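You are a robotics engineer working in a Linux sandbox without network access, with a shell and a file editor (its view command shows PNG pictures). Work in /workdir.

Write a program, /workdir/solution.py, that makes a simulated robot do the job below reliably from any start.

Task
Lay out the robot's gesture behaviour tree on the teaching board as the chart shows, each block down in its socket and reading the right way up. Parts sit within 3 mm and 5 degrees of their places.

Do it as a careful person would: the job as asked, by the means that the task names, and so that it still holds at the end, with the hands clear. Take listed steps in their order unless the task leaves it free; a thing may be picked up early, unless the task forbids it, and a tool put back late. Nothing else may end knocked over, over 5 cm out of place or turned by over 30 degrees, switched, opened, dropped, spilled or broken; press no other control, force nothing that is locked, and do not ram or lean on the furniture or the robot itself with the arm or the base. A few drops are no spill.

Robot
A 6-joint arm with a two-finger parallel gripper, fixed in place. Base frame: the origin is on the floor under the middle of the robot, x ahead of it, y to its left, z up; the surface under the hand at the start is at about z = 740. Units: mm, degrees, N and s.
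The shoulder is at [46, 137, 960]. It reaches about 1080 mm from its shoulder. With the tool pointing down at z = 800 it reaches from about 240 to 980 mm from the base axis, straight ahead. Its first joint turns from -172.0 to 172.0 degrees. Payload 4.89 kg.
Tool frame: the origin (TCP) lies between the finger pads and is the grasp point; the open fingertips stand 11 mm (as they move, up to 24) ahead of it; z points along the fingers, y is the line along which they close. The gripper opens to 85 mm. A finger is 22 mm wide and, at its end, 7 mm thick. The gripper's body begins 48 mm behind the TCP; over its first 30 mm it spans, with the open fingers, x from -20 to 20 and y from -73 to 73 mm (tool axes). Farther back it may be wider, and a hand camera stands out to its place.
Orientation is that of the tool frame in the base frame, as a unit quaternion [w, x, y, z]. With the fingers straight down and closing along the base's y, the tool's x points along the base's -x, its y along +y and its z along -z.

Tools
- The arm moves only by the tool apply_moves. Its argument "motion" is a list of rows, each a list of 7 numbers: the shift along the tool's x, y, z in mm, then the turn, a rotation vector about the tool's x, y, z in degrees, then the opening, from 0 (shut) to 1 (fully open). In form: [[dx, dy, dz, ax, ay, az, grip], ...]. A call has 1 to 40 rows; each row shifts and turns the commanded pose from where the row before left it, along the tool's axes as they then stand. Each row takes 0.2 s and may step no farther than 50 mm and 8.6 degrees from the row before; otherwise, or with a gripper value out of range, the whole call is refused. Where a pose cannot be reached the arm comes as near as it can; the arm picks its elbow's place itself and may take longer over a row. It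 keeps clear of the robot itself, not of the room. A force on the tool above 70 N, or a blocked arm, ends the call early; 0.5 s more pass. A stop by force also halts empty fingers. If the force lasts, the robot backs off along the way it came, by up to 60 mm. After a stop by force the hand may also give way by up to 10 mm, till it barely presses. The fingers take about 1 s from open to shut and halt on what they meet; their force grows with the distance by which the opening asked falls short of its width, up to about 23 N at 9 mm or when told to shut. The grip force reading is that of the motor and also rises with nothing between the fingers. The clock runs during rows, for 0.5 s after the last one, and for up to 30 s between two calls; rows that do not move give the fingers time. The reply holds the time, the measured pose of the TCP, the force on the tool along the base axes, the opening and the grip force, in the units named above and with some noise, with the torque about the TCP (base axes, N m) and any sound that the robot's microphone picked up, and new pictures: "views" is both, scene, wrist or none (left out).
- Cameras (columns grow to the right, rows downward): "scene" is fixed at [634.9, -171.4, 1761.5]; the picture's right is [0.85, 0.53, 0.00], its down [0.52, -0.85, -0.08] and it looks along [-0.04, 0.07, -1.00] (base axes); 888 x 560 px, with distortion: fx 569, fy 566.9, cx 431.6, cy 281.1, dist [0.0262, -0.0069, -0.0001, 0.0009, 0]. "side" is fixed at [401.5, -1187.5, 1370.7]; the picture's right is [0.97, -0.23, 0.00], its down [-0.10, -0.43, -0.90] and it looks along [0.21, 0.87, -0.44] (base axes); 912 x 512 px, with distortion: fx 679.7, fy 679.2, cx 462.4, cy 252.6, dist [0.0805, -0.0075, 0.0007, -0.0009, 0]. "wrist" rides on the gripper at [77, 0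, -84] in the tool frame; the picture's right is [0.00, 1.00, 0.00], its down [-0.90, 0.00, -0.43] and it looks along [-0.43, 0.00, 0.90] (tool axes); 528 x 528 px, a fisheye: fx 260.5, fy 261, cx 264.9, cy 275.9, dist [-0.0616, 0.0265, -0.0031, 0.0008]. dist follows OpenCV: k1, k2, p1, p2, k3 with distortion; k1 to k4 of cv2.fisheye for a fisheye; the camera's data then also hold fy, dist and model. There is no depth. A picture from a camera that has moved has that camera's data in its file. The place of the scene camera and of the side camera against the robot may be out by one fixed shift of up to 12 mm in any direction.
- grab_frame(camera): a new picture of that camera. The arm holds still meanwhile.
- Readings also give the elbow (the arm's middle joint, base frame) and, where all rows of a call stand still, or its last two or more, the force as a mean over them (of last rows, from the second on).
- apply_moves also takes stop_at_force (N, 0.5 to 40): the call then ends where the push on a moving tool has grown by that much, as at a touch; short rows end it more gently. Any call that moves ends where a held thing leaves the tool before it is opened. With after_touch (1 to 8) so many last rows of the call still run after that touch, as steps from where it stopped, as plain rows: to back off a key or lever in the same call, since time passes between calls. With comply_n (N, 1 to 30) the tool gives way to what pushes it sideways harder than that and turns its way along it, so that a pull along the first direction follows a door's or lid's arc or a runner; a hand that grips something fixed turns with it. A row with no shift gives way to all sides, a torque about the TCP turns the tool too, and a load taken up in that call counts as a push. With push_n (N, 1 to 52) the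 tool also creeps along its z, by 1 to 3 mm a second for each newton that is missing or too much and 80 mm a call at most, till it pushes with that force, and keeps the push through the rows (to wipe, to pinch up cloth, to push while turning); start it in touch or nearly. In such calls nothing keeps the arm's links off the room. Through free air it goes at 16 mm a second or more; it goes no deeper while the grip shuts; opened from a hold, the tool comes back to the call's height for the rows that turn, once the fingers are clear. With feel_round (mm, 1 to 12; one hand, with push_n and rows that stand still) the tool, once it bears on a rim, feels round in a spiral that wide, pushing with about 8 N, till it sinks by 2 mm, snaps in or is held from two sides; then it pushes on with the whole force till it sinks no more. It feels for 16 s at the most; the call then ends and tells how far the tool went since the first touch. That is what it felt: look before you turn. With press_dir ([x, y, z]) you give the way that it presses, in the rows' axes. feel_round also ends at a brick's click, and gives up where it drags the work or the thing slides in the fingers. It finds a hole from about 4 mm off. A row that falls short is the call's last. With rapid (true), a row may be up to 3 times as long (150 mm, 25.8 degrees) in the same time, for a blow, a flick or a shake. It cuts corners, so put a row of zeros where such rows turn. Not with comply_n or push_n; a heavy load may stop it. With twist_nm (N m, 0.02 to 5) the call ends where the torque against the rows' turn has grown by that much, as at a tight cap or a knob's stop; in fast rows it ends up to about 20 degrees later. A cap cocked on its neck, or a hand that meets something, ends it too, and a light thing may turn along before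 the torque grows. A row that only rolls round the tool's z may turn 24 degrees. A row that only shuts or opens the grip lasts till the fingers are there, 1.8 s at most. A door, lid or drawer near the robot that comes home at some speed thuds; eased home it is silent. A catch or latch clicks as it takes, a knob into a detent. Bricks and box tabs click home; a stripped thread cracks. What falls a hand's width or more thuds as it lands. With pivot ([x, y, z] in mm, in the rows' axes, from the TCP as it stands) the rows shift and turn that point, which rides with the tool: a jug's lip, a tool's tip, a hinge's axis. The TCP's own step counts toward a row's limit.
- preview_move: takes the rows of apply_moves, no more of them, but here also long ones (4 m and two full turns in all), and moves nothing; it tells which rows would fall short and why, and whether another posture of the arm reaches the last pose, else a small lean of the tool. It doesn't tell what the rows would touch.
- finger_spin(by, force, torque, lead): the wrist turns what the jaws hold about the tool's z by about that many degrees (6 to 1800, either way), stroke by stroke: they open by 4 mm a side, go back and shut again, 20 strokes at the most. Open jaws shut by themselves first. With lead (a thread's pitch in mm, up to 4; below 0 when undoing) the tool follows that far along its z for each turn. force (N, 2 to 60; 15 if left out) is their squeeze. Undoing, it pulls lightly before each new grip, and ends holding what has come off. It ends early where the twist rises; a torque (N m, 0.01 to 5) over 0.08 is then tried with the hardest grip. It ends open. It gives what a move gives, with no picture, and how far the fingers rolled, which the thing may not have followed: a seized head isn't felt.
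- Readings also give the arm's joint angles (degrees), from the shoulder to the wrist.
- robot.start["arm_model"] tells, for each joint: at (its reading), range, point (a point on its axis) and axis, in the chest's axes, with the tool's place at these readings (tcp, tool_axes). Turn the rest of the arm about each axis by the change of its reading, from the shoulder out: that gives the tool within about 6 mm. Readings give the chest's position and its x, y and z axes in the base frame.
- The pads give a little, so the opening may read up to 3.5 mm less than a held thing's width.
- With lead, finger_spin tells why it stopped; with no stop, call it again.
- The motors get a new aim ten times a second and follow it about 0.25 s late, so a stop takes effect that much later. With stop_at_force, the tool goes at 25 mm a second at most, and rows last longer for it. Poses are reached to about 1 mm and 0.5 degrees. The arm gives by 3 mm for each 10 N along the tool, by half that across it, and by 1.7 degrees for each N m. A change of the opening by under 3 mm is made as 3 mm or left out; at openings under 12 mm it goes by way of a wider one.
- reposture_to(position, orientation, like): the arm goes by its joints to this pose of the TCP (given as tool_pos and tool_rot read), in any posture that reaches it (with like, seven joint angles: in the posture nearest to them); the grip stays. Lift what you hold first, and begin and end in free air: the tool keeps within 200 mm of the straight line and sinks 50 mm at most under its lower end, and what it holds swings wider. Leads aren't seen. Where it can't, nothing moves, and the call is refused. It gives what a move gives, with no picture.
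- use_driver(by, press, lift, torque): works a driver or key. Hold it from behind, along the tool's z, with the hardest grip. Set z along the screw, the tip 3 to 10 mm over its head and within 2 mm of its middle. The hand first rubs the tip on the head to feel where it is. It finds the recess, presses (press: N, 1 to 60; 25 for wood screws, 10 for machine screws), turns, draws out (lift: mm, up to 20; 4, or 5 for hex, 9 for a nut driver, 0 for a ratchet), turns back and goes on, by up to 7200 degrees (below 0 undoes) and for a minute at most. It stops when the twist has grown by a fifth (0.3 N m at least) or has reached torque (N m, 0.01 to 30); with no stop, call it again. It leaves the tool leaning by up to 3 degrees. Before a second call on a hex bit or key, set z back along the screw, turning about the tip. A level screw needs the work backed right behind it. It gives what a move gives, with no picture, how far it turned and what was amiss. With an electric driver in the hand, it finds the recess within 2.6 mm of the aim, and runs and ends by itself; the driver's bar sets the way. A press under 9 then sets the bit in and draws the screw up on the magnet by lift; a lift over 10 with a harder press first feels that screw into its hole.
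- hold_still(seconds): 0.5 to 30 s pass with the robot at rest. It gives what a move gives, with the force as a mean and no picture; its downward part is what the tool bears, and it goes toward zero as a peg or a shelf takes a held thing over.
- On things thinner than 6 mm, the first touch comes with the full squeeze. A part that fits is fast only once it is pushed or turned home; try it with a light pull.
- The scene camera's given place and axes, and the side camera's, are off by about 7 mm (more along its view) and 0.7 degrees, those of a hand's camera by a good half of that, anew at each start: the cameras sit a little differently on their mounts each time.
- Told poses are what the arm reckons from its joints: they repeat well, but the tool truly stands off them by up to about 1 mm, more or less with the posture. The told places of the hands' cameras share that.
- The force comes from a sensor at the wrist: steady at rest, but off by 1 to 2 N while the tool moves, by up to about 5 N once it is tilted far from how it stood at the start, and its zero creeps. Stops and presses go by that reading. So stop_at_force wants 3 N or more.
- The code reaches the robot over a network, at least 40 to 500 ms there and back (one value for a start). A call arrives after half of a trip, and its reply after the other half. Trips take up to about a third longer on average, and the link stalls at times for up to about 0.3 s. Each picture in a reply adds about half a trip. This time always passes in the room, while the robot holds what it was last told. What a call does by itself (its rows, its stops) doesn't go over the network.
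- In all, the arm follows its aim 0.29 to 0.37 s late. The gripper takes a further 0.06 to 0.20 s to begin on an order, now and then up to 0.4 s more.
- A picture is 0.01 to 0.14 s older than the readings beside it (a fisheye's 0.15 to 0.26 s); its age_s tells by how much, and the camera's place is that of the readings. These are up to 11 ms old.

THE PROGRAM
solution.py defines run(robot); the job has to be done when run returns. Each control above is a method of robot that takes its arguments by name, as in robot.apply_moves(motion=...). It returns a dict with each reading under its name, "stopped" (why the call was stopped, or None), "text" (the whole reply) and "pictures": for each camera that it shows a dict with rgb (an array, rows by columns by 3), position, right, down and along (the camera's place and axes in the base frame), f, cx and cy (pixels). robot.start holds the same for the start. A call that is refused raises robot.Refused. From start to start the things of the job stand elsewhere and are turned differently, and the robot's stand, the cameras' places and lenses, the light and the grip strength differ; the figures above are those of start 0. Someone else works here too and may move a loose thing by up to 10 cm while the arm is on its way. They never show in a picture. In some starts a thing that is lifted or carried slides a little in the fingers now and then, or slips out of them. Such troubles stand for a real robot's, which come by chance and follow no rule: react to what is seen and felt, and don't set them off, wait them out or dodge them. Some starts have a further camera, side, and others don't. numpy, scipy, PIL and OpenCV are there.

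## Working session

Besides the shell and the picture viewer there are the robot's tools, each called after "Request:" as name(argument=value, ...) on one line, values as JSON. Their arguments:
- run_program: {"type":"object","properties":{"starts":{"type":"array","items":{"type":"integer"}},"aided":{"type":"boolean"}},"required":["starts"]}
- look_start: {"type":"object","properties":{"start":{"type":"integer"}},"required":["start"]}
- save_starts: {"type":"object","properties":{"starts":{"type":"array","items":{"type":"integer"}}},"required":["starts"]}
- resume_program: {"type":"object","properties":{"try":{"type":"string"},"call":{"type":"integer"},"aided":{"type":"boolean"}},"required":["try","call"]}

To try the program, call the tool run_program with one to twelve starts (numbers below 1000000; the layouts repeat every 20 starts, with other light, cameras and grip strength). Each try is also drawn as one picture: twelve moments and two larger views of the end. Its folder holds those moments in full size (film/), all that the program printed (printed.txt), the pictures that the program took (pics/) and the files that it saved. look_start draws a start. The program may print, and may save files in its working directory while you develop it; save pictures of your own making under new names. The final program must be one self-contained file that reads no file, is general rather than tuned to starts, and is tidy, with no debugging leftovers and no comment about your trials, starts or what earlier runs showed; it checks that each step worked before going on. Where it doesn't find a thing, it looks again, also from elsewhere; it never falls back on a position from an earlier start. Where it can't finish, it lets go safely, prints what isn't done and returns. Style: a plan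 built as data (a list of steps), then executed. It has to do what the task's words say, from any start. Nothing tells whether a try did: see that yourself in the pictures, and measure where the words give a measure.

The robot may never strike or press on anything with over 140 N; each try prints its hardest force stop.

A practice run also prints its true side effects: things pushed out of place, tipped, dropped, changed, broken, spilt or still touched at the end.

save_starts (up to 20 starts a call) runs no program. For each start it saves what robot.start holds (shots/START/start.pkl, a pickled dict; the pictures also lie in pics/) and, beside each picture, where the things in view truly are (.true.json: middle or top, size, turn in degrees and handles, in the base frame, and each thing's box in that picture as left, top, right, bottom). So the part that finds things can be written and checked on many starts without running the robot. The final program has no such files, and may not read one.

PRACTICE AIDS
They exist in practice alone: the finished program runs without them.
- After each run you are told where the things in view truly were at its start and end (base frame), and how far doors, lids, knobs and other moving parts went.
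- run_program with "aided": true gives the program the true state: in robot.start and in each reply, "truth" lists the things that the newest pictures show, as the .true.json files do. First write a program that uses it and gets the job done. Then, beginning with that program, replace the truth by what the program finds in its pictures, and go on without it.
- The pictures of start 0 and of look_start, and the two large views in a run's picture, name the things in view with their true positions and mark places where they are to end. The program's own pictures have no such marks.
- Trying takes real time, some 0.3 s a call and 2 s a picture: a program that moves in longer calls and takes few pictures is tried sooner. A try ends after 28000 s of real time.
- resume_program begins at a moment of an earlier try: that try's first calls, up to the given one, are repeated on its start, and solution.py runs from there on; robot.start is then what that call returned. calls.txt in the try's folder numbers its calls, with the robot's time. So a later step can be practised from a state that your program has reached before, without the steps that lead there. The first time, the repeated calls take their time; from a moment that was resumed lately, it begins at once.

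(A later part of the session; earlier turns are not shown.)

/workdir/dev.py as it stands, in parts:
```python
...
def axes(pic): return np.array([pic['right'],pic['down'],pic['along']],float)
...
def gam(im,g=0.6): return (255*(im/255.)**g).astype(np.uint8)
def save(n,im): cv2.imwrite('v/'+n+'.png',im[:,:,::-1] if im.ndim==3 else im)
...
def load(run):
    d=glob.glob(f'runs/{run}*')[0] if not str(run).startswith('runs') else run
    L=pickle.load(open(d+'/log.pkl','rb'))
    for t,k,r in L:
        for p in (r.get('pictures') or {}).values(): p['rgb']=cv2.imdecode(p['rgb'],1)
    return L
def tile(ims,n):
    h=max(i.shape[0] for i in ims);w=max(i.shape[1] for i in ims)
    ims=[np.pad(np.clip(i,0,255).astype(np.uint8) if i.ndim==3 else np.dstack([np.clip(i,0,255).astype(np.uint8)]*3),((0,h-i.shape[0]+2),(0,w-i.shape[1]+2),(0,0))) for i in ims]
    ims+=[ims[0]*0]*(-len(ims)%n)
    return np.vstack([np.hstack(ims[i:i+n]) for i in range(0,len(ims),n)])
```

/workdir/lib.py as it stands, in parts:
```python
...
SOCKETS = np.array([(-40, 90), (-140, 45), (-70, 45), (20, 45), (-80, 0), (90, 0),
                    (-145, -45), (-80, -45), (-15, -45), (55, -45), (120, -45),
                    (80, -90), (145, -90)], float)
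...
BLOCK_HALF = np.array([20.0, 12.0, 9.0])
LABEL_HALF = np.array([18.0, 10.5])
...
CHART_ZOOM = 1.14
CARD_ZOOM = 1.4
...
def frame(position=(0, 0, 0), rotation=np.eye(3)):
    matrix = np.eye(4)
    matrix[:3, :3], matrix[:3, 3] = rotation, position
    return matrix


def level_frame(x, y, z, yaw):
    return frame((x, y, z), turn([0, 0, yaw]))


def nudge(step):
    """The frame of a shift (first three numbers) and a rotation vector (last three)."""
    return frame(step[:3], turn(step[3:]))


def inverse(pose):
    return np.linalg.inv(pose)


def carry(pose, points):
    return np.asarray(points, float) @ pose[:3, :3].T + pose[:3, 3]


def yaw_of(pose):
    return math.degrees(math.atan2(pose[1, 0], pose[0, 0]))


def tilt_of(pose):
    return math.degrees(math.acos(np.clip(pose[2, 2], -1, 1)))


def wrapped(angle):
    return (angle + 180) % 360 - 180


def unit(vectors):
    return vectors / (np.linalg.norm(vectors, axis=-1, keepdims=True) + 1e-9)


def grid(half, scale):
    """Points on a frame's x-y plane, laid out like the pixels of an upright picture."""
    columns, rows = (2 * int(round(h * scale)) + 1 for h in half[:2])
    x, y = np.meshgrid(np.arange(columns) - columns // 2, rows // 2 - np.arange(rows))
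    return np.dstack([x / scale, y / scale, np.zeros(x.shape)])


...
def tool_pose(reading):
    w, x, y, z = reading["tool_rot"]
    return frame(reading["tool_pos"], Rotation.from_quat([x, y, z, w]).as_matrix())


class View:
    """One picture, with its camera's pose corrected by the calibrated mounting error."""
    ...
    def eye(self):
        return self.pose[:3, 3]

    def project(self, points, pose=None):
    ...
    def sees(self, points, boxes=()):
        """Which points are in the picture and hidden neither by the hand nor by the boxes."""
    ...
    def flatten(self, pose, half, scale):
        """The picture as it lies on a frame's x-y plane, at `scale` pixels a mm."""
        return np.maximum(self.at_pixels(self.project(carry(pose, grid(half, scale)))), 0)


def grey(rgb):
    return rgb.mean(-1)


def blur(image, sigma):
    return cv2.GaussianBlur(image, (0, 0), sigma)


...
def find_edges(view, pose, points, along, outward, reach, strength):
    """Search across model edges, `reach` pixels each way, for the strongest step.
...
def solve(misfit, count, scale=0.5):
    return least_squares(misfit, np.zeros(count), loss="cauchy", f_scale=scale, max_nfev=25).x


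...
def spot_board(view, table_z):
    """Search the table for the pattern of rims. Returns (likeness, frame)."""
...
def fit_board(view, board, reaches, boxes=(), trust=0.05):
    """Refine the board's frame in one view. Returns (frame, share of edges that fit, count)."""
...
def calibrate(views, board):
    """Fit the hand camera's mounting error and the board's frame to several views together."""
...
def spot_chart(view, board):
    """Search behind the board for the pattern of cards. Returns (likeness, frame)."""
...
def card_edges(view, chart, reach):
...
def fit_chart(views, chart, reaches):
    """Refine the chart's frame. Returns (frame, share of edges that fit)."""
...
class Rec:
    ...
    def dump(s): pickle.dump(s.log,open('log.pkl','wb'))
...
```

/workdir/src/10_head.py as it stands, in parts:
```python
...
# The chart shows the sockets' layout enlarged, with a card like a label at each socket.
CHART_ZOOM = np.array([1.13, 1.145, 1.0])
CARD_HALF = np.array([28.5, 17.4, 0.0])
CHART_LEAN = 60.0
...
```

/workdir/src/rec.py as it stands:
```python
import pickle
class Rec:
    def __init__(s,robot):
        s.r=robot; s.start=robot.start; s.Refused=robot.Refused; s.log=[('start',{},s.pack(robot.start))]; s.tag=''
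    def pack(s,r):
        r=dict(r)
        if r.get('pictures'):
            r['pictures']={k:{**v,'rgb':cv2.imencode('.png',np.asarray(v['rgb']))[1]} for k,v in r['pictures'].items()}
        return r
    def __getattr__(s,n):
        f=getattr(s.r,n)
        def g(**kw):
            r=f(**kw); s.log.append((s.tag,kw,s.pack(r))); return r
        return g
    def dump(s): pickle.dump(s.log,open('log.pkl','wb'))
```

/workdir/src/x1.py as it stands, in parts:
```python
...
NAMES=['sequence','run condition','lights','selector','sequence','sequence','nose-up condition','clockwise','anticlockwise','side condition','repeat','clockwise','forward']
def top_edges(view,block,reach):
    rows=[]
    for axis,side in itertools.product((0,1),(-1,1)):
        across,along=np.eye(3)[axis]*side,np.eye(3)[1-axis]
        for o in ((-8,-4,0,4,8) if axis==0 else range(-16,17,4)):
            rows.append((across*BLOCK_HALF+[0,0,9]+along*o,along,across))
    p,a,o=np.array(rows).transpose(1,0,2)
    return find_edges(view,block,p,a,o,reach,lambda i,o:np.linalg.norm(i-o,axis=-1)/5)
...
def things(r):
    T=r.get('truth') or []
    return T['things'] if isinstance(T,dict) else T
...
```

```bash
cd /workdir; cat src/[12346]0*.py src/rec.py src/x1.py > lib.py; cat > t5.py <<'EOF'
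from lib import *
from dev import load,tile,save,gam
ims=[]
for s in (2,3,4,6,8,9,14,17):
    L=load(f'004_start{s}')
    D={t:r for t,k,r in L}
    out=[]
    for i in range(13):
        o=[]
        for ph in ('grip','lift','hover'):
            r=D[f'{i} {ph}']
            c=[t for t in things(r) if t['name']==NAMES[i]+' block']
            if not c: o.append(None); continue
            t=min(c,key=lambda t:np.linalg.norm(np.array(t['centre'])-r['tool_pos']))
            o.append(np.r_[carry(inverse(tool_pose(r)),t['centre']),t['tilt']])
        z=D.get(f'{i} in')
        if any(x is None for x in o) or abs(o[1]-o[0]).max()>1.6 or abs(o[2]-o[0]).max()>1.6: print(s,i,o,[D[f'{i} {p}']['width'] for p in ('grip','lift','hover')])
        if z: out.append('%.1f'%(z['tool_pos'][2]-D[f'{i} grip']['tool_pos'][2]))
    print(s,'grip force',D['0 grip']['finger_force'],' '.join(out))
    for ss,i in ((9,9),(14,10)):
        if s==ss:
            for t,k,r in L:
                if t.startswith(f'{i} '):
                    print(t,r['time_s'],r['tool_pos'],r['width'],r['stopped'],[(x['centre'],x['yaw'],x['tilt']) for x in things(r) if x['name']==NAMES[i]+' block'],[l for l in r['text'].split('\n') if 'sound' in l or 'hear' in l])
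EOF
python3 t5.py
```

```text
2 grip force 34.0 9.8 10.2 10.5 12.3 10.3 10.0 10.2 12.3 12.6 12.4 9.9 10.0 10.3
3 grip force 24.8 10.3 9.9 10.2 10.0 9.8 10.1 10.1 10.0 12.1 10.2 10.2 9.9 12.2
4 grip force 27.4 10.2 10.2 10.4 10.0 10.1 12.7 10.3 9.8 10.1 10.1 12.1 12.2 9.8
6 10 [array([ 0.15, -0.19, 18.6 ,  0.  ]), array([-0.14, -0.03, 18.2 ,  0.  ]), array([ 0.51, -0.04, 21.4 ,  0.  ])] [40.0, 40.0, 40.0]
6 grip force 37.6 12.2 10.7 10.4 10.1 10.1 10.4 10.4 10.1 12.4 10.6 12.7 10.2 10.4
8 8 [array([-0.31,  0.34, 18.  ,  0.  ]), array([-0.7 ,  0.23, 18.1 ,  0.  ]), array([ 0.01, -0.18, 20.8 ,  1.  ])] [40.0, 40.0, 40.0]
8 grip force 20.8 10.6 10.2 10.4 10.0 13.0 10.5 10.4 10.2 12.9 10.3 10.2 10.0 10.0
9 9 [array([-0.25, -0.67, 18.3 ,  0.  ]), array([-0.44, -0.97, 17.89,  0.  ]), array([ 0.52,  0.36, 47.4 ,  0.  ])] [40.0, 40.0, 4.7]
9 grip force 24.8 10.8 10.6 10.7 11.3 10.9 10.3 11.8 10.3 11.5 10.3 11.3 10.8
9 truth 240.4 [686.8, -160.4, 888.3] 55.9 None [([622.0, -419.0, 753.0], -90.0, 0)] []
9 top 243.3 [689.4, -419.6, 816.6] 55.9 None [([622.0, -419.0, 753.0], -90.0, 0)] []
9 pre 244.9 [622.2, -418.7, 792.7] 55.9 None [([622.0, -419.0, 753.0], -90.0, 0)] []
9 down 246.8 [622.0, -419.5, 771.2] 55.9 None [([622.0, -419.0, 753.0], -90.0, 0)] []
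9 grip 248.2 [621.9, -419.4, 771.3] 40.0 None [([622.0, -420.0, 753.0], -90.0, 0)] []
9 grip 249.4 [621.9, -419.4, 771.3] 40.0 None [([622.0, -420.0, 753.0], -90.0, 0)] []
9 lift 251.0 [621.7, -419.1, 810.9] 40.0 None [([622.0, -420.0, 793.0], -90.0, 0)] []
9 hover 253.7 [607.2, -208.4, 810.4] 4.7 stopped in row 9: the held thing left the tool; the commanded pose is now the measured one [([607.0, -208.0, 763.0], -95.0, 0)] []
9 lost 255.2 [607.0, -208.4, 890.2] 85.3 None [([607.0, -208.0, 763.0], -95.0, 0)] []
14 6 [array([ 0.19, -0.58, 18.3 ,  0.  ]), array([ 0.1 , -0.22, 17.8 ,  0.  ]), array([ 0.3 , -0.09, 20.3 ,  0.  ])] [40.0, 40.0, 40.0]
14 10 [array([ 54.13, -32.31,  18.16,   0.  ]), array([ 54.54, -32.26,  58.36,   0.  ]), array([-18.25, 433.08,  59.35,   0.  ])] [0.0, 0.0, 0.0]
14 grip force 42.8 10.4 10.1 9.9 10.2 10.2 13.3 12.2 12.4 10.5 10.1 10.4 10.2
10 truth 259.0 [625.2, -165.1, 888.8] 55.7 None [([608.0, 173.0, 753.0], -95.0, 0)] []
10 top 262.3 [676.4, 167.3, 816.8] 55.7 None [([608.0, 173.0, 753.0], -95.0, 0)] []
10 pre 263.9 [608.5, 173.0, 793.3] 55.7 None [([551.0, 145.0, 753.0], -93.0, 0)] []
10 down 265.9 [607.6, 172.8, 771.1] 55.7 None [([551.0, 145.0, 753.0], -93.0, 0)] []
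10 grip 267.7 [607.6, 172.8, 771.1] 0.0 None [([551.0, 145.0, 753.0], -93.0, 0)] []
10 grip 268.8 [607.6, 172.8, 771.1] 0.0 None [([551.0, 145.0, 753.0], -93.0, 0)] []
10 lift 270.6 [608.0, 172.8, 811.3] 0.0 None [([551.0, 145.0, 753.0], -93.0, 0)] []
10 hover 274.6 [553.9, -288.8, 809.8] 0.0 None [([551.0, 145.0, 753.0], -93.0, 0)] []
10 lost 276.0 [553.6, -288.6, 890.5] 85.3 None [([551.0, 145.0, 753.0], -93.0, 0)] []
17 grip force 32.7 10.2 10.2 10.6 10.4 10.0 10.5 12.3 10.2 12.3 10.5 10.3 10.3 10.1
```

```bash
cd /workdir; cat > src/45_label.py <<'EOF'
# ---------------------------------------------------------------- labels

TOP_FACE = frame((0, 0, BLOCK_HALF[2]))
FINE = 2.0


def print_of(rgb, scale, softness=0.5):
    """The pattern of ink in a flattened picture, freed of shadow, glare and colour."""
    shade = np.log(grey(rgb) + 10)
    detail = blur(shade, softness * scale) - blur(shade, 2.5 * scale)
    return detail / np.sqrt(blur(detail ** 2, 4 * scale) + 0.01 ** 2)


def tint_of(rgb):
    """Colour without brightness: the logarithms of the channels, less their mean."""
    logs = np.log(rgb + 8)
    return logs - logs.mean(-1, keepdims=True)


def correlation(a, b):
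    return float(np.corrcoef(a.ravel(), b.ravel())[0, 1])


class Label:
    """A kind of block, known by its picture on the chart."""

    def __init__(self, rgb):
        self.rgb = rgb
        self.print = print_of(rgb, FINE)
        self.tint = np.median(tint_of(rgb), (0, 1))


def label_picture(view, block):
    return view.flatten(block @ TOP_FACE, LABEL_HALF, FINE)


def align_label(views, block, label, slack):
    """Move a block's frame till its label lies on the print that the views show.

    `slack` tells how far the frame may be off along and about each of its own axes.
    """
    slack = np.array(slack, float)
    probes = np.diag([0.1, 0.1, 0.2, 0.7, 0.7, 0.4])
    face, step = block @ TOP_FACE, np.zeros(6)
    for softness, rounds in ((1.2, 5), (0.5, 6)):
        wanted = print_of(label.rgb, FINE, softness)

        def misfit(s):
            prints = [print_of(v.flatten(face @ nudge(s), LABEL_HALF, FINE), FINE, softness) for v in views]
            return np.concatenate([(p - wanted).ravel() for p in prints] + [s / slack])

        for _ in range(rounds):
            slopes = np.array([(misfit(step + p) - misfit(step - p)) / (2 * p.sum()) for p in probes])
            change = np.linalg.solve(slopes @ slopes.T, -slopes @ misfit(step))
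            step = step + change
            if (np.abs(change) < 0.3 * probes.diagonal()).all():
                break
    return face @ nudge(step) @ inverse(TOP_FACE)


EOF
cat src/[12346][05]*.py src/rec.py src/x1.py > lib.py; cat > t6.py <<'EOF'
from lib import *
import lib,time,pickle
from dev import load,tile,save,gam
R={}
for run in ['003']+[f'004_start{s}' for s in (2,3,4,6,8,9,14,17)]:
    L=load(run)
    V=[View(r) for t,k,r in L if t=='cal' and r.get('pictures')]
    l,board=spot_board(V[0],740); board=fit_board(V[0],board,(4,3,2))[0]
    mount,board,sh=calibrate(V,board)
    C=[View(r,mount=mount) for t,k,r in L if t=='chart' and r.get('pictures')]
    l,ch=spot_chart(C[0],board); ch,s1=fit_chart(C[:1],ch,(7,5,3,2)); ch,s2=fit_chart(C,ch,(4,3,2))
    E=[card_edges(v,ch,2) for v in C]
    def res(s):
        o=[]
        for e in E:
            c=SOCKETS[np.linalg.norm(e.points[:,None,:2]-CHART_ZOOM[:2]*SOCKETS,axis=-1).argmin(1)]
            p=e.points.copy(); p[:,:2]+=c*s[6:8]+(e.points[:,:2]-CHART_ZOOM[:2]*c)/CARD_HALF[:2]*s[8:10]
            o.append(((e.view.project(carry(ch@nudge(s[:6]),p))-e.pixels)*e.normals).sum(-1))
        return np.concatenate(o)
    s=solve(res,10)
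    print(run,'%.2f %.2f %.2f'%(l,s1,s2),'%.1f'%tilt_of(ch),(s[6:8]+CHART_ZOOM[:2]).round(4).tolist(),s[8:]+CARD_HALF[:2],np.median(abs(res(s))).round(2),carry(inverse(board),ch[:3,3]))
    R[run]=(mount,board,ch)
pickle.dump(R,open('cal.pkl','wb'))
ims=[]
for v in C:
  for so in SOCKETS[[0,2,6,8,10,12]]:
    ims.append(gam(v.flatten(ch@frame(CHART_ZOOM*np.append(so,0)),(31,20),4).clip(0,255),.8))
save('a',tile(ims,6))
EOF
python3 t6.py
```

```text
003 0.65 1.00 1.00 60.1 [1.1293, 1.1449] [28.55 17.45] 0.18 [-20.08 221.64 101.94]
004_start2 0.72 1.00 1.00 60.1 [1.1258, 1.1429] [28.45 17.36] 0.18 [ 16.1  229.67 102.27]
004_start3 0.71 0.98 0.98 60.2 [1.131, 1.1474] [28.3  17.18] 0.21 [ 10.51 236.73 101.41]
004_start4 0.74 1.00 0.99 60.2 [1.1259, 1.1417] [28.24 17.16] 0.2 [ -7.13 224.69 101.45]
004_start6 0.75 1.00 1.00 60.1 [1.1274, 1.142] [28.48 17.39] 0.15 [ 11.97 257.32 102.18]
004_start8 0.73 0.98 0.99 60.0 [1.1264, 1.1415] [28.36 17.25] 0.17 [ 11.45 249.4  101.55]
004_start9 0.85 1.00 1.00 60.2 [1.1275, 1.1426] [28.48 17.36] 0.18 [-63.83 278.91 102.21]
004_start14 0.72 1.00 0.99 60.2 [1.126, 1.1394] [28.44 17.47] 0.19 [ 11.09 275.2  101.93]
004_start17 0.76 0.99 0.99 60.1 [1.1273, 1.1422] [28.42 17.32] 0.18 [ -2.66 285.46 101.92]
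```

View /workdir/v/a.png

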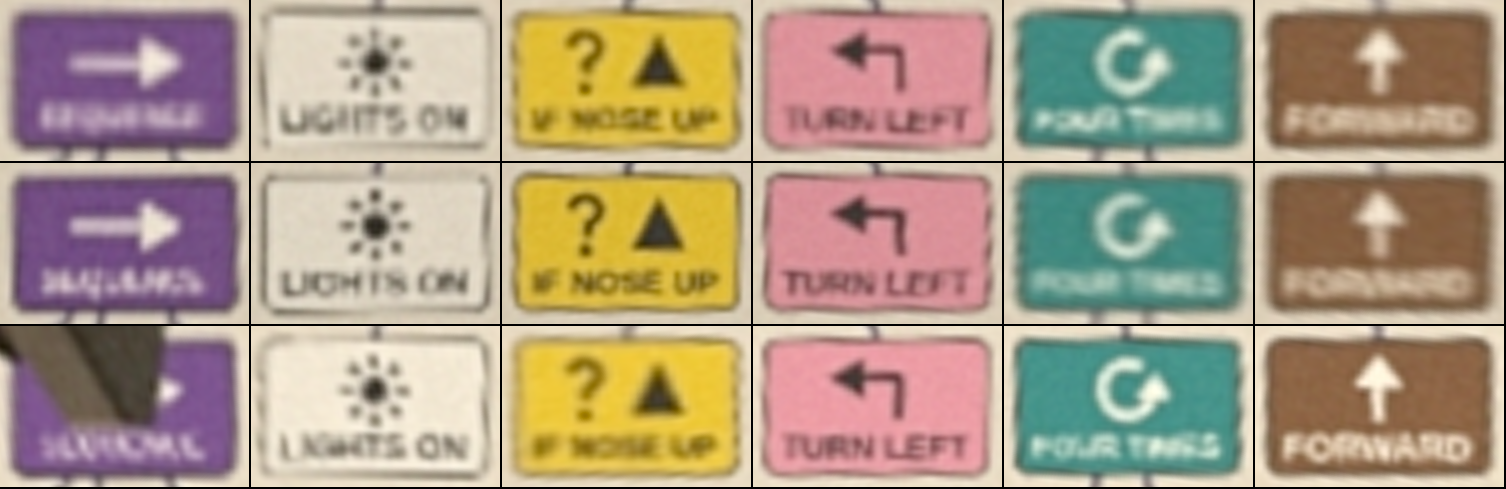

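```bash
cd /workdir; sed -i 's/CHART_ZOOM = np.array(\[1.13, 1.145, 1.0\])/CHART_ZOOM = np.array([1.127, 1.142, 1.0])/; s/CARD_HALF = np.array(\[28.5, 17.4, 0.0\])/CARD_HALF = np.array([28.4, 17.3, 0.0])/' src/10_head.py
cat src/[12346][05]*.py src/rec.py src/x1.py > lib.py; cat > t7.py <<'EOF'
from lib import *
import lib,time,pickle,sys
from dev import load,tile,save,gam
R=pickle.load(open('cal.pkl','rb'))
def cards(C,ch,zx,zy,dy=0):
    out=[]
    for so in SOCKETS:
        f=ch@frame(CHART_ZOOM*np.append(so,0))@np.diag([zx,zy,1,1])@frame((0,dy,0))
        P=carry(f,grid(LABEL_HALF+2,.5))
        vs=[v for v in C if v.sees(P).all()] or C[:1]
        w=np.array([1/np.linalg.norm(v.eye-f[:3,3])**4 for v in vs])
        out.append(Label(np.average([v.flatten(f,LABEL_HALF,FINE) for v in vs],0,w).astype('f4')))
    return out
if __name__=='__main__':
  A=[];ims=[]
  for run,(mount,board,ch) in R.items():
    L=load(run); D={t:r for t,k,r in L if r.get('pictures')}
    C=[View(r,mount=mount) for t,k,r in L if t=='chart' and r.get('pictures')]
    ch=fit_chart(C,ch,(3,2))[0]
    K=cards(C,ch,1.45,1.45)
    for i in range(13):
        r=D[f'{i} top']; v=View(r,mount=mount)
        t=min([t for t in things(r) if t['name']==NAMES[i]+' block'],key=lambda t:np.linalg.norm(t['centre'][:2]-v.eye[:2]))
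        b=level_frame(*t['centre'][:2],board[2,3]-6,t['yaw'])
        b=align_label([v],b,K[i],(5,5,.01,.01,.01,10))
        img=print_of(label_picture(v,b),FINE)
        W=np.eye(2,3,dtype='f4'); cc,W=cv2.findTransformECC(K[i].print,img,W,cv2.MOTION_AFFINE,(3,50,1e-4),None,1)
        c=W@[36,21,1]-[36,21]
        b=b@frame((c[0]/2,-c[1]/2,0))
        # chroma edges
        e=top_edges(v,b,3); 
        rows=[]
        for axis,side in itertools.product((0,1),(-1,1)):
            across,along=np.eye(3)[axis]*side,np.eye(3)[1-axis]
            for o in ((-8,-4,0,4,8) if axis==0 else range(-16,17,4)): rows.append((across*BLOCK_HALF+[0,0,9]+along*o,along,across))
        p,a,o=np.array(rows).transpose(1,0,2)
        d=unit(K[i].tint)
        e=find_edges(v,b,p,a,o,3,lambda I,O:((I-O)@(d-d.mean()))/3)
        s=solve(lambda s:e.misfit(b@level_frame(s[0],s[1],0,s[2])),3)
        A.append((i,cc,W[0,0],W[1,1],*s,*carry(inverse(b),t['centre'])[:2]))
        if run=='004_start3': ims+=[gam(K[i].rgb.clip(0,255)),gam(label_picture(v,b).clip(0,255))]
  A=np.array(A)
  for i in range(13): print(i,A[A[:,0]==i].mean(0)[1:].round(3).tolist(),A[A[:,0]==i].std(0)[2:].round(3).tolist())
  print(np.median(A,0).round(3).tolist())
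EOF
python3 t7.py
```

```text
0 [0.858, 0.985, 0.992, -0.104, 0.188, 0.118, 0.174, 0.173] [0.008, 0.019, 0.168, 0.124, 0.981, 0.548, 0.279]
1 [0.857, 0.952, 0.981, 0.028, -0.011, 0.069, 0.273, -0.064] [0.025, 0.007, 0.171, 0.071, 0.51, 0.692, 0.283]
2 [0.877, 0.988, 0.985, -0.201, 0.071, -0.472, 0.197, -0.006] [0.006, 0.005, 0.14, 0.143, 0.482, 0.617, 0.155]
3 [0.923, 0.983, 0.994, 0.012, 0.095, -0.203, 0.233, -0.054] [0.004, 0.005, 0.072, 0.115, 0.285, 0.377, 0.256]
4 [0.906, 0.981, 0.988, -0.184, 0.132, -0.447, 0.069, 0.144] [0.009, 0.01, 0.107, 0.219, 0.934, 0.507, 0.29]
5 [0.912, 0.975, 0.978, -0.221, 0.075, -0.369, 0.064, 0.065] [0.009, 0.009, 0.096, 0.187, 0.541, 0.517, 0.262]
6 [0.96, 0.999, 0.982, -0.123, -0.085, -0.355, 0.218, -0.188] [0.004, 0.006, 0.114, 0.077, 0.27, 0.434, 0.307]
7 [0.89, 0.977, 0.978, -0.037, 0.055, -0.449, 0.258, -0.082] [0.008, 0.007, 0.11, 0.104, 0.438, 0.432, 0.327]
8 [0.947, 0.991, 0.964, -0.05, -0.042, -0.579, 0.267, -0.041] [0.003, 0.006, 0.068, 0.178, 0.385, 0.455, 0.454]
9 [0.901, 0.983, 0.956, 0.042, -0.071, -1.262, 0.28, -0.134] [0.007, 0.01, 0.161, 0.085, 0.366, 0.318, 0.469]
10 [0.896, 0.986, 0.987, -0.116, 0.11, -0.355, 0.284, 0.264] [0.004, 0.005, 0.093, 0.105, 0.34, 0.536, 0.272]
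11 [0.885, 0.973, 0.982, -0.066, -0.001, -0.952, 0.254, 0.182] [0.01, 0.008, 0.129, 0.172, 0.42, 0.559, 0.329]
12 [0.874, 0.991, 0.957, -0.06, 0.156, 0.102, 0.289, 0.119] [0.007, 0.016, 0.126, 0.177, 0.337, 0.466, 0.395]
[6.0, 0.896, 0.984, 0.982, -0.081, 0.054, -0.401, 0.258, 0.051]
```

```bash
cd /workdir; cat > t8.py <<'EOF'
from t7 import *
import lib
mode=sys.argv[1]
A=[]
for run,(mount,board,ch) in R.items():
    L=load(run); D={t:r for t,k,r in L if r.get('pictures')}
    C=[View(r,mount=mount) for t,k,r in L if t=='chart' and r.get('pictures')]
    ch=fit_chart(C,ch,(3,2))[0]
    K=cards(C,ch,1.475,1.475)
    for i in range(13):
        if D[f'{i} hover']['width']<30: continue
        r=D[f'{i} top']; v=View(r,mount=mount)
        t=min([t for t in things(r) if t['name']==NAMES[i]+' block'],key=lambda t:np.linalg.norm(t['centre'][:2]-v.eye[:2]))
        b=level_frame(*t['centre'][:2],board[2,3]-6,t['yaw'])
        bt=align_label([v],b,K[i],(5,5,.01,.01,.01,10))
        vp=View(D[f'{i} pre'],mount=mount)
        bp=align_label([vp],b,K[i],(5,5,.01,.01,.01,10))
        lab=K[i] if mode=='card' else Label(label_picture(v,bt)) if mode=='top' else Label(label_picture(vp,bp))
        vg=View(D[f'{i} grip'],mount=mount); vh=View(D[f'{i} hover'],mount=mount)
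        h0=inverse(vg.tool)@bt
        h0=frame(h0[:3,3]*[1,0,1],np.array([[0,-1,0],[-1,0,0],[0,0,-1.]]))
        bg=align_label([vg],vg.tool@h0,lab,(1,5,5,10,.3,1))
        bh=align_label([vh],vh.tool@h0,lab,(1,5,5,10,.3,1))
        def d(a,b): 
            m=inverse(a)@b; return np.r_[m[:3,3],Rotation.from_matrix(m[:3,:3]).as_rotvec(degrees=True)]
        A.append([i,*d(bt,bp)[[0,1,5]],*d(vg.tool@h0,bg)[[0,1,2,3,5]],*d(vh.tool@h0,bh)[[0,1,2,3,5]],correlation(print_of(label_picture(vg,bg),FINE),lab.print),correlation(print_of(label_picture(vh,bh),FINE),lab.print),wrapped(yaw_of(bt)-t['yaw'])])
A=np.array(A)
print('  pre x y yaw | grip x y z pitch yaw | hover x y z pitch yaw | ncc')
if mode=='card':
  for i in range(13): print(A[A[:,0]==i].mean(0))
print('mean',A.mean(0)[1:]);print('std ',A.std(0)[1:]);print('min ',A.min(0)[1:]);print('max ',A.max(0)[1:])
EOF
python3 t8.py card; python3 t8.py top; python3 t8.py pre
```

```text
  pre x y yaw | grip x y z pitch yaw | hover x y z pitch yaw | ncc
[ 0.    0.07  0.06 -0.08  0.11  3.29 -3.64  1.7   0.28  0.06  2.06 -2.31  0.76  0.01  0.83  0.83 -0.32]
[ 1.   -0.18 -0.08 -0.38 -0.32  5.12 -5.78  2.65  0.04 -0.4   5.16 -5.62  2.88  0.03  0.73  0.72 -0.02]
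[ 2.   -0.11 -0.1  -0.27 -0.16 -0.14 -0.16 -1.32  0.44 -0.16 -0.14 -0.4  -1.48  0.37  0.72  0.72  0.4 ]
[ 3.   -0.03 -0.03 -0.3  -0.08  1.   -1.14 -0.17  0.03 -0.21  1.19 -1.38  0.06  0.06  0.88  0.86  0.31]
[ 4.   -0.09  0.07 -0.51  0.02  3.22 -3.67  1.74  0.09 -0.03  1.82 -2.01  0.37  0.01  0.85  0.86  0.37]
[ 5.   -0.21  0.1  -0.46 -0.05  3.24 -3.66  1.98 -0.09  0.01  3.67 -4.14  1.76 -0.08  0.85  0.86  0.69]
[ 6.   -0.05  0.09 -0.18  0.01 -2.49  2.51 -2.67  0.49 -0.03 -2.49  2.35 -2.43  0.32  0.85  0.84  0.39]
[ 7.   -0.09  0.1  -0.44 -0.1   4.35 -5.02  2.04 -0.41 -0.04  3.78 -4.39  1.32 -0.22  0.84  0.84  0.35]
[ 8.    0.1  -0.03 -0.78 -0.07  0.37 -0.49 -0.77  0.37  0.16  0.36 -0.75 -0.37  0.23  0.81  0.81  0.82]
[ 9.    0.12 -0.24 -1.24 -0.19 -0.28 -0.19 -0.88  0.51 -0.12 -0.42 -0.02 -0.73  0.35  0.84  0.84  1.65]
[10.    0.02  0.03 -0.61 -0.11  2.88 -3.16  1.5   0.02 -0.22  2.19 -2.65  0.84  0.2   0.85  0.86  0.79]
[11.   -0.12  0.09 -0.69 -0.17  5.15 -5.41  3.61 -0.93 -0.18  3.6  -3.87  1.56 -0.04  0.83  0.86  0.83]
[12.    0.    0.07 -0.02 -0.14  1.42 -1.59  0.01 -0.01 -0.14  1.5  -1.57 -0.17  0.01  0.85  0.85 -0.13]
mean [-0.04  0.01 -0.45 -0.1   2.1  -2.43  0.73  0.06 -0.1   1.73 -2.07  0.34  0.09  0.82  0.83  0.46]
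std  [0.22 0.32 0.48 0.35 2.66 2.87 2.37 0.55 0.33 2.49 2.66 2.11 0.4  0.06 0.06 0.64]
min  [ -0.63  -0.89  -1.72  -1.1   -4.01 -12.82  -5.09  -1.67  -1.15  -3.93 -12.66  -3.27  -1.2    0.59   0.57  -1.81]
max  [ 0.4   0.76  0.8   0.67 11.01  4.5   8.82  1.39  0.63 11.82  4.39  8.59  1.01  0.91  0.89  1.99]
  pre x y yaw | grip x y z pitch yaw | hover x y z pitch yaw | ncc
mean [-0.04  0.01 -0.45 -0.03  1.5  -1.74  0.48  0.12 -0.05  1.23 -1.49  0.24  0.18  0.78  0.78  0.46]
std  [0.22 0.32 0.48 0.39 2.35 2.6  2.12 0.55 0.34 1.99 2.25 1.83 0.53 0.05 0.05 0.64]
min  [ -0.63  -0.89  -1.72  -0.99  -2.85 -11.51  -3.29  -1.46  -0.75  -2.71  -9.95  -3.51  -1.26   0.66   0.64  -1.81]
max  [ 0.4   0.76  0.8   0.82 11.16  2.45  9.15  1.51  0.77  8.68  2.26  6.55  1.46  0.88  0.87  1.99]
  pre x y yaw | grip x y z pitch yaw | hover x y z pitch yaw | ncc
mean [-0.04  0.01 -0.45 -0.02  0.89 -0.96  0.74 -0.18 -0.03  0.67 -0.79  0.43 -0.09  0.82  0.83  0.46]
std  [0.22 0.32 0.48 0.35 1.69 1.77 1.64 0.46 0.31 1.6  1.75 1.45 0.44 0.05 0.04 0.64]
min  [-0.63 -0.89 -1.72 -0.98 -2.57 -6.11 -2.16 -2.28 -0.84 -2.68 -8.13 -2.25 -1.61  0.7   0.67 -1.81]
max  [0.4  0.76 0.8  0.79 5.62 2.79 6.08 0.96 0.68 7.75 2.4  6.02 1.2  0.93 0.92 1.99]
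```

```bash
cd /workdir; python3 - <<'EOF'
s=open('src/45_label.py').read()
a=s.index('def print_of'); b=s.index('def tint_of')
s=s[:a]+'''import os
P1,P2,P3,P4=map(float,os.environ.get('PP','0.45,2.2,3,0').split(','))
def print_of(rgb, scale, softness=P1):
    """The pattern of ink in a flattened picture, freed of shadow, glare and colour."""
    shade = np.log(grey(rgb) + 10) if P4==0 else np.sqrt(grey(rgb))/3 if P4==1 else grey(rgb)/60
    detail = blur(shade, softness * scale) - blur(shade, P2 * softness * scale)
    return detail / np.sqrt(blur(detail ** 2, P3 * scale) + 0.2 * np.mean(detail ** 2) + 1e-6)


'''+s[b:]
a=s.index('def align_label')
s=s[:a]+'''def align_label(views, block, label, slack):
    """Move a block's frame till its label lies on the print that the views show.

    `slack` tells how far the frame may be off along and about each of its own axes.
    """
    spots, stiffness = grid(LABEL_HALF, FINE), 1 / np.square(slack)
    weight = np.clip(LABEL_HALF - np.abs(spots[..., :2]), 0, 1.5).prod(-1) / 2.25
    motions = [np.broadcast_to(a, spots.shape) for a in np.eye(3)]
    motions += [np.cross(np.radians(a), spots) for a in np.eye(3)]
    first, step = block @ TOP_FACE, np.zeros(6)
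    for softness in [1.3] * 4 + [0.8] * 4 + [P1] * 8:
        wanted = print_of(label.rgb, FINE, softness)
        down, right = np.gradient(wanted, 1 / FINE)
        face = first @ nudge(step)
        normal, pull = np.diag(stiffness), -stiffness * step
        for view in views:
            ray = spots - carry(inverse(face), view.eye)
            flows = [m - ray * m[..., 2:] / ray[..., 2:] for m in motions]
            slopes = np.array([(right * f[..., 0] - down * f[..., 1]).ravel() for f in flows])
            misfit = print_of(view.flatten(face, LABEL_HALF, FINE), FINE, softness) - wanted
            normal = normal + (slopes * weight.ravel()) @ slopes.T
            pull = pull - slopes @ (weight * misfit).ravel()
        step = step + np.linalg.solve(normal, pull)
    return first @ nudge(step) @ inverse(TOP_FACE)


'''
open('src/45_label.py','w').write(s)
s=open('t8.py').read()
s=s.replace("        bh=align","        if mode=='grip': lab=Label(label_picture(vg,vg.tool@h0))\n        bh=align")
s=s.replace("if mode=='card':\n","if len(sys.argv)>2:\n").replace("print('  pre x y","if len(sys.argv)>2: print('  pre x y").replace(";print('min ',A.min(0)[1:]);print('max ',A.max(0)[1:])",";print('mad ',1.48*np.median(abs(A-np.median(A,0)),0)[1:])")
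open('t8.py','w').write(s)
EOF
cat src/[12346][05]*.py src/rec.py src/x1.py > lib.py;  python3 t8.py card v; python3 t8.py top; python3 t8.py grip; for p in 0.45,2.2,3,2 0.35,2,3,1 0.6,2,3,1; do echo $p; PP=$p python3 t8.py card;  PP=$p python3 t8.py top; done
```

```text
  pre x y yaw | grip x y z pitch yaw | hover x y z pitch yaw | ncc
[ 0.   -0.08  0.09 -0.33  0.04  0.76 -0.36  1.52  0.35  0.01  1.23 -0.07  3.32  0.14  0.65  0.61  0.23]
[ 1.   -0.09 -0.05 -0.08 -0.39  0.64 -0.77 -0.69  0.44 -0.41  1.   -1.13 -0.23  0.48  0.6   0.61  0.13]
[ 2.   -0.06 -0.05 -0.03 -0.03 -1.11  1.39 -0.03  0.29 -0.04 -1.16  1.28  0.03  0.26  0.7   0.69  0.24]
[ 3.   -0.02  0.02  0.06 -0.05  0.13 -0.07 -0.31  0.18 -0.17  0.13 -0.12 -0.32  0.23  0.81  0.8   0.12]
[ 4.   -0.03  0.06 -0.07 -0.06  0.29 -0.49 -0.44  0.33 -0.08  0.16 -0.18 -0.69  0.23  0.75  0.75  0.2 ]
[ 5.   -0.14 -0.01 -0.21 -0.02  0.53 -0.77 -0.24  0.23 -0.05  0.54 -0.73 -0.41  0.23  0.78  0.78  0.39]
[ 6.   -0.02  0.17  0.14  0.12 -1.82  2.29 -0.25  0.5   0.05 -1.72  1.95 -0.22  0.39  0.72  0.73  0.43]
[ 7.   -0.13  0.03  0.04  0.05 -0.83  0.77 -1.16  0.14  0.07 -0.65  0.65 -1.1   0.19  0.75  0.74  0.01]
[ 8.    0.05  0.11 -0.14 -0.1  -0.31  0.42 -1.29  0.49  0.08 -0.42  0.15 -1.31  0.46  0.84  0.84  0.54]
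[ 9.   -0.01  0.   -0.19 -0.15 -1.02  0.94 -1.25  0.68 -0.05 -1.14  1.11 -1.03  0.65  0.79  0.8   0.89]
[10.    0.06  0.05 -0.2  -0.07 -0.13  0.17 -0.62  0.32 -0.18 -0.13 -0.03 -0.57  0.28  0.78  0.8   0.62]
[11.   -0.04 -0.01 -0.01  0.02 -0.52  0.62 -0.92  0.46 -0.06 -0.49  0.68 -0.85  0.51  0.76  0.76  0.25]
[12.   -0.02  0.02  0.14 -0.13 -0.88  0.69 -2.28  0.23 -0.12 -0.85  0.77 -2.36  0.25  0.81  0.8   0.05]
mean [-0.04  0.03 -0.06 -0.06 -0.32  0.37 -0.61  0.35 -0.07 -0.26  0.33 -0.44  0.33  0.75  0.75  0.31]
std  [0.19 0.28 0.26 0.35 1.23 1.36 2.05 0.28 0.32 1.2  1.13 2.75 0.27 0.09 0.1  0.41]
mad  [0.19 0.23 0.26 0.34 0.99 1.23 0.87 0.27 0.34 0.87 1.08 0.95 0.25 0.07 0.07 0.4 ]
mean [-0.04  0.03 -0.06 -0.03  0.03  0.09  0.21  0.23 -0.04  0.02  0.07  0.2   0.24  0.76  0.77  0.31]
std  [0.19 0.28 0.26 0.34 0.44 0.37 0.7  0.31 0.31 0.42 0.56 0.69 0.31 0.07 0.07 0.41]
mad  [0.19 0.23 0.26 0.32 0.44 0.34 0.62 0.32 0.34 0.33 0.37 0.58 0.28 0.08 0.08 0.4 ]
mean [-0.04  0.03 -0.06 -0.02  0.06  0.02  0.05  0.21 -0.01 -0.07  0.05 -0.02 -0.01  0.81  0.88  0.31]
std  [0.19 0.28 0.26 0.34 0.48 0.38 0.83 0.3  0.24 0.3  0.49 0.38 0.15 0.15 0.06 0.41]
mad  [0.19 0.23 0.26 0.34 0.4  0.38 0.6  0.29 0.24 0.31 0.32 0.27 0.14 0.13 0.07 0.4 ]
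0.45,2.2,3,2
mean [-0.04  0.02 -0.07 -0.05 -0.53  0.59 -0.67  0.33 -0.07 -0.53  0.59 -0.55  0.32  0.78  0.78  0.29]
std  [0.19 0.28 0.24 0.35 0.75 0.92 0.87 0.27 0.31 0.74 0.97 1.82 0.25 0.08 0.08 0.4 ]
mad  [0.19 0.23 0.22 0.34 0.63 0.91 0.9  0.28 0.3  0.63 0.88 0.95 0.26 0.07 0.06 0.4 ]
mean [-0.04  0.02 -0.07 -0.02  0.05  0.08  0.32  0.2  -0.04  0.04  0.05  0.27  0.22  0.8   0.81  0.29]
std  [0.19 0.28 0.24 0.34 0.45 0.34 0.96 0.29 0.31 0.4  0.55 0.74 0.29 0.07 0.07 0.4 ]
mad  [0.19 0.23 0.22 0.33 0.41 0.29 0.67 0.3  0.34 0.38 0.33 0.63 0.27 0.06 0.06 0.4 ]
0.35,2,3,1
mean [-0.04  0.03 -0.04 -0.05 -0.52  0.53 -0.92  0.35 -0.07 -0.47  0.53 -0.71  0.34  0.68  0.68  0.28]
std  [0.19 0.27 0.24 0.35 0.85 1.03 0.9  0.28 0.32 0.94 1.03 2.3  0.26 0.1  0.11 0.4 ]
mad  [0.19 0.23 0.22 0.34 0.7  0.98 0.88 0.29 0.33 0.69 0.99 0.87 0.25 0.1  0.09 0.39]
mean [-0.04  0.03 -0.04 -0.02  0.03  0.1   0.24  0.23 -0.04  0.03  0.06  0.24  0.24  0.74  0.74  0.28]
std  [0.19 0.27 0.24 0.34 0.39 0.3  0.6  0.31 0.31 0.39 0.51 0.58 0.3  0.08 0.08 0.4 ]
mad  [0.19 0.23 0.22 0.31 0.41 0.29 0.56 0.32 0.33 0.4  0.27 0.59 0.31 0.09 0.08 0.39]
0.6,2,3,1
mean [-0.04  0.03 -0.09 -0.06 -0.23  0.27 -0.43  0.32 -0.07 -0.24  0.33 -0.19  0.3   0.81  0.8   0.32]
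std  [0.19 0.28 0.27 0.35 1.   1.14 0.95 0.29 0.31 1.04 1.2  3.27 0.28 0.06 0.09 0.41]
mad  [0.2  0.24 0.27 0.34 0.87 1.14 0.92 0.27 0.3  0.87 1.07 0.96 0.29 0.05 0.05 0.42]
mean [-0.04  0.03 -0.09 -0.03  0.04  0.07  0.28  0.18 -0.04  0.02  0.06  0.24  0.19  0.8   0.8   0.32]
std  [0.19 0.28 0.27 0.34 0.57 0.52 1.06 0.32 0.31 0.53 0.68 1.01 0.31 0.06 0.06 0.41]
mad  [0.2  0.24 0.27 0.32 0.5  0.47 0.69 0.35 0.33 0.47 0.48 0.72 0.29 0.07 0.06 0.42]
```

```bash
cd /workdir; cat > src/45_label.py <<'EOF'
# ---------------------------------------------------------------- labels

TOP_FACE = frame((0, 0, BLOCK_HALF[2]))
FINE = 2.0

# How far a block's frame may be off along and about its own axes.
LEVEL = (5, 5, 0.01, 0.01, 0.01, 10)
LEVEL_ANY_HEIGHT = (5, 5, 5, 0.01, 0.01, 10)
ANY_WAY = (5, 5, 5, 10, 10, 10)


def print_of(rgb, scale, softness=0.4):
    """The pattern of ink in a flattened picture, freed of shadow, glare and colour."""
    shade = np.sqrt(grey(rgb))
    detail = blur(shade, softness * scale) - blur(shade, 2.2 * softness * scale)
    return detail / np.sqrt(blur(detail ** 2, 3 * scale) + 0.2 * np.mean(detail ** 2) + 1e-5)


def tint_of(rgb):
    """Colour without brightness: the logarithms of the channels, less their mean."""
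    logs = np.log(rgb + 8)
    return logs - logs.mean(-1, keepdims=True)


class Label:
    """An upright picture of a label, from the chart or from a block, and the tint of white."""

    def __init__(self, rgb, white):
        self.rgb, self.white = rgb, white
        self.print = print_of(rgb, FINE, 0.7)
        self.tint = np.median(tint_of(rgb), (0, 1)) - white

    @classmethod
    def on_block(cls, view, block, white):
        return cls(view.flatten(block @ TOP_FACE, LABEL_HALF, FINE), white)

    def colour_gap(self, tint):
        """How far tints lie from this one, allowing for glare, which makes a colour paler."""
        depth = np.clip(tint @ self.tint / (self.tint @ self.tint + 1e-6), 0.4, 1.2)
        return np.linalg.norm(tint - depth[..., None] * self.tint, axis=-1)

    def likeness(self, other):
        """Near 1 for the same print and colour, the same way up."""
        prints = [p[2:-2, 2:-2].ravel() for p in (self.print, other.print)]
        return float(np.corrcoef(prints)[0, 1] - max(0, self.colour_gap(other.tint) - 0.2))

    def likeness_at(self, view, block):
        return self.likeness(Label.on_block(view, block, self.white))


def read_cards(views, chart):
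    """The label that the chart shows for each socket; None where no view shows the card."""
    cards = []
    for socket in SOCKETS:
        card = chart @ frame(CHART_ZOOM * np.append(socket, 0)) @ np.diag([CARD_ZOOM, CARD_ZOOM, 1, 1])
        clear = [v for v in views if v.sees(carry(card, grid(BLOCK_HALF, 0.5))).all()]
        if not clear:
            cards.append(None)
            continue
        nearness = [np.linalg.norm(v.eye - card[:3, 3]) ** -6 for v in clear]
        rgb = np.average([v.flatten(card, LABEL_HALF, FINE) for v in clear], 0, nearness)
        paper = clear[0].flatten(card @ frame((0, BLOCK_HALF[1] + 3, 0)), (BLOCK_HALF[0], 1), 1)
        cards.append(Label(rgb.astype(np.float32), np.median(tint_of(paper), (0, 1))))
    return cards


def align_label(views, block, label, slack, softnesses=(1.4, 0.8, 0.4, 0.4)):
    """Move a block's frame till its label lies on the print that the views show.

    `slack` is how far the frame is likely to be off; clear evidence takes it farther.
    """
    spots = grid(LABEL_HALF, FINE)
    weight = (np.clip(LABEL_HALF - np.abs(spots[..., :2]), 0, 1.5) / 1.5).prod(-1).ravel()
    motions = [np.broadcast_to(axis, spots.shape) for axis in np.eye(3)]
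    motions += [np.cross(np.radians(axis), spots) for axis in np.eye(3)]
    first, step = block @ TOP_FACE, np.zeros(6)
    for softness in softnesses:
        wanted = print_of(label.rgb, FINE, softness)
        down, right = np.gradient(wanted, 1 / FINE)
        slopes = []
        for view in views:
            ray = spots - carry(inverse(first @ nudge(step)), view.eye)
            flows = [motion - ray * motion[..., 2:] / ray[..., 2:] for motion in motions]
            slopes.append(np.array([(right * f[..., 0] - down * f[..., 1]).ravel() for f in flows]))
        for _ in range(4):
            stiffness = 1 / (np.square(slack) + step ** 2 / 4)
            normal, pull = np.diag(stiffness), -stiffness * step
            for view, slope in zip(views, slopes):
                shown = print_of(view.flatten(first @ nudge(step), LABEL_HALF, FINE), FINE, softness)
                normal = normal + (slope * weight) @ slope.T
                pull = pull - slope @ (weight * (shown - wanted).ravel())
            step = step + np.clip(np.linalg.solve(normal, pull), -4, 4)
    return first @ nudge(step) @ inverse(TOP_FACE)


@dataclass(eq=False)
class Block:
    """A block that has been seen. Its label is None if it is not on the chart."""
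    label: Label
    pose: np.ndarray
    likeness: float = 0.0


def spot_blocks(view, labels, plane, reach):
    """Find the upturned labels within `reach` of the middle of a level plane."""
    spots = carry(plane, grid((reach, reach), 1))
    shade = np.sqrt(grey(view.flatten(plane, (reach, reach), 1)))
    detail = blur(shade, 0.9) - blur(shade, 2.2)
    detail = detail / np.sqrt(blur(detail ** 2, 3) + 0.04 ** 2)
    prints = [np.pad(print_of(label.rgb, FINE, 1.0)[1::2, ::2], ((10, 10), (2, 2))) for label in labels]
    scores = np.zeros((len(labels), *detail.shape), np.float32)
    yaws = np.zeros(scores.shape)
    for yaw in range(0, 360, 9):
        spin = cv2.getRotationMatrix2D((20, 20), yaw, 1)
        patterns = [cv2.warpAffine(p, spin, (41, 41)) for p in prints]
        energy = np.sqrt(cv2.filter2D(detail ** 2, -1, np.float32(patterns[0] != 0)) + 20)
        for pattern, best, best_yaw in zip(patterns, scores, yaws):
            score = cv2.filter2D(detail, -1, pattern / np.linalg.norm(pattern)) / energy
            best_yaw[score > best] = yaw
            np.maximum(best, score, out=best)
    tints = tint_of(np.float32(cv2.medianBlur(np.uint8(np.minimum(
        view.flatten(plane, (reach, reach), 1), 255)), 17)))
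    for label, score in zip(labels, scores):
        score -= np.maximum(0, label.colour_gap(tints - label.white) - 0.2)
    scores *= view.sees(spots)
    blocks = []
    for _ in range(30):
        _, peak, _, (column, row) = cv2.minMaxLoc(scores.max(0))
        if peak < 0.42:
            break
        near = np.linalg.norm(spots - spots[row, column], axis=-1)
        guesses = []
        for kind in np.argsort(-scores[:, near < 4].max(1))[:2]:
            at = np.argmax(scores[kind][near < 4])
            pose = level_frame(*spots[near < 4][at], yaw_of(plane) + yaws[kind][near < 4][at])
            pose = align_label([view], pose @ inverse(TOP_FACE), labels[kind], LEVEL, (1.4, 0.8))
            guesses.append(Block(labels[kind], pose, labels[kind].likeness_at(view, pose)))
        blocks.append(max(guesses, key=lambda block: block.likeness))
        scores[:, near < (20 if blocks[-1].likeness > 0.6 else 8)] = 0
    return blocks


EOF
sed -i 's/^CARD_HALF = .*/&\nCARD_ZOOM = 1.475/' src/10_head.py
cat src/[12346][05]*.py src/rec.py src/x1.py > lib.py; cat > t9.py <<'EOF'
from lib import *
import lib,time,pickle,sys
from dev import load,tile,save,gam
R=pickle.load(open('cal.pkl','rb'))
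for run,(mount,board,ch) in R.items():
    L=load(run); D={t:r for t,k,r in L if r.get('pictures')}
    C=[View(r,mount=mount) for t,k,r in L if t=='chart' and r.get('pictures')]
    ch=fit_chart(C,ch,(3,2))[0]
    K=read_cards(C,ch)
    if None in K: print(run,'hidden',[i for i,k in enumerate(K) if k is None]); continue
    M=np.array([[a.likeness(b) for b in K] for a in K]); same=np.array([[a==b for b in NAMES] for a in NAMES])
    print(run,'cards same %.2f diff %.2f'%(M[same].min(),M[~same].max()),end=' ')
    idx=[NAMES.index(n) for n in dict.fromkeys(NAMES)]
    labs=[K[i] for i in idx]
    good=[];bad=[]
    T=things(L[0][2])
    for r in [r for t,k,r in L if t=='tray' and r.get('pictures')]+[D['end']]:
        v=View(r,mount=mount); t0=time.time()
        B=spot_blocks(v,labs,frame((*v.eye[:2]+[20,0],board[2,3]+(13 if r is D['end'] else 3))),170); dt=time.time()-t0
        n=0
        for b in B:
            name=NAMES[K.index(b.label)]
            t=min(things(r),key=lambda t:np.linalg.norm(t['centre']-b.pose[:3,3])); d=np.linalg.norm(t['centre']-b.pose[:3,3])
            if d<4 and t['name']==name+' block' and abs(wrapped(t['yaw']-yaw_of(b.pose)))<5: good.append(b.likeness); n+=1
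            else: bad.append((round(b.likeness,2),name[:5],t['name'][:5],round(d)))
        print(n,end=' ')
    print('%.1fs'%dt,np.sort(good)[:4],sorted(bad)[::-1][:3],len(bad))
EOF
python3 t9.py
```

```text
003 hidden [1]
004_start2 cards same 0.88 diff 0.36 7 5 13 2.4s [0.65 0.82 0.85 0.85] [(0.58, 'clock', 'nose-', 47), (0.57, 'clock', 'seque', 76), (0.57, 'clock', 'seque', 75)] 65
004_start3 cards same 0.94 diff 0.48 7 5 12 2.6s [0.75 0.84 0.86 0.89] [(0.67, 'forwa', 'antic', 97), (0.64, 'forwa', 'seque', 74), (0.63, 'forwa', 'stop ', 99)] 66
004_start4 cards same 0.97 diff 0.45 6 6 12 2.5s [0.67 0.91 0.91 0.91] [(0.64, 'forwa', 'run c', 75), (0.64, 'clock', 'antic', 92), (0.63, 'forwa', 'forwa', 90)] 66
004_start6 cards same 0.91 diff 0.36 7 4 12 2.4s [0.75 0.84 0.84 0.84] [(0.57, 'forwa', 'run c', 27), (0.57, 'forwa', 'nose-', 47), (0.55, 'forwa', 'nose-', 52)] 67
004_start8 cards same 0.96 diff 0.40 7 5 13 2.5s [0.86 0.88 0.88 0.89] [(0.61, 'forwa', 'nose-', 47), (0.59, 'forwa', 'antic', 15), (0.59, 'clock', 'clock', 46)] 65
004_start9 cards same 0.91 diff 0.39 7 6 12 2.4s [0.81 0.86 0.87 0.88] [(0.6, 'forwa', 'nose-', 47), (0.57, 'clock', 'seque', 130), (0.56, 'light', 'nose-', 117)] 65
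004_start14 cards same 0.94 diff 0.39 7 6 11 2.4s [0.82 0.83 0.87 0.89] [(0.57, 'forwa', 'seque', 140), (0.57, 'forwa', 'run c', 27), (0.57, 'clock', 'side ', 78)] 66
004_start17 cards same 0.93 diff 0.42 7 5 12 2.4s [0.77 0.83 0.85 0.87] [(0.66, 'forwa', 'side ', 15), (0.63, 'forwa', 'light', 84), (0.62, 'forwa', 'seque', 133)] 66
```

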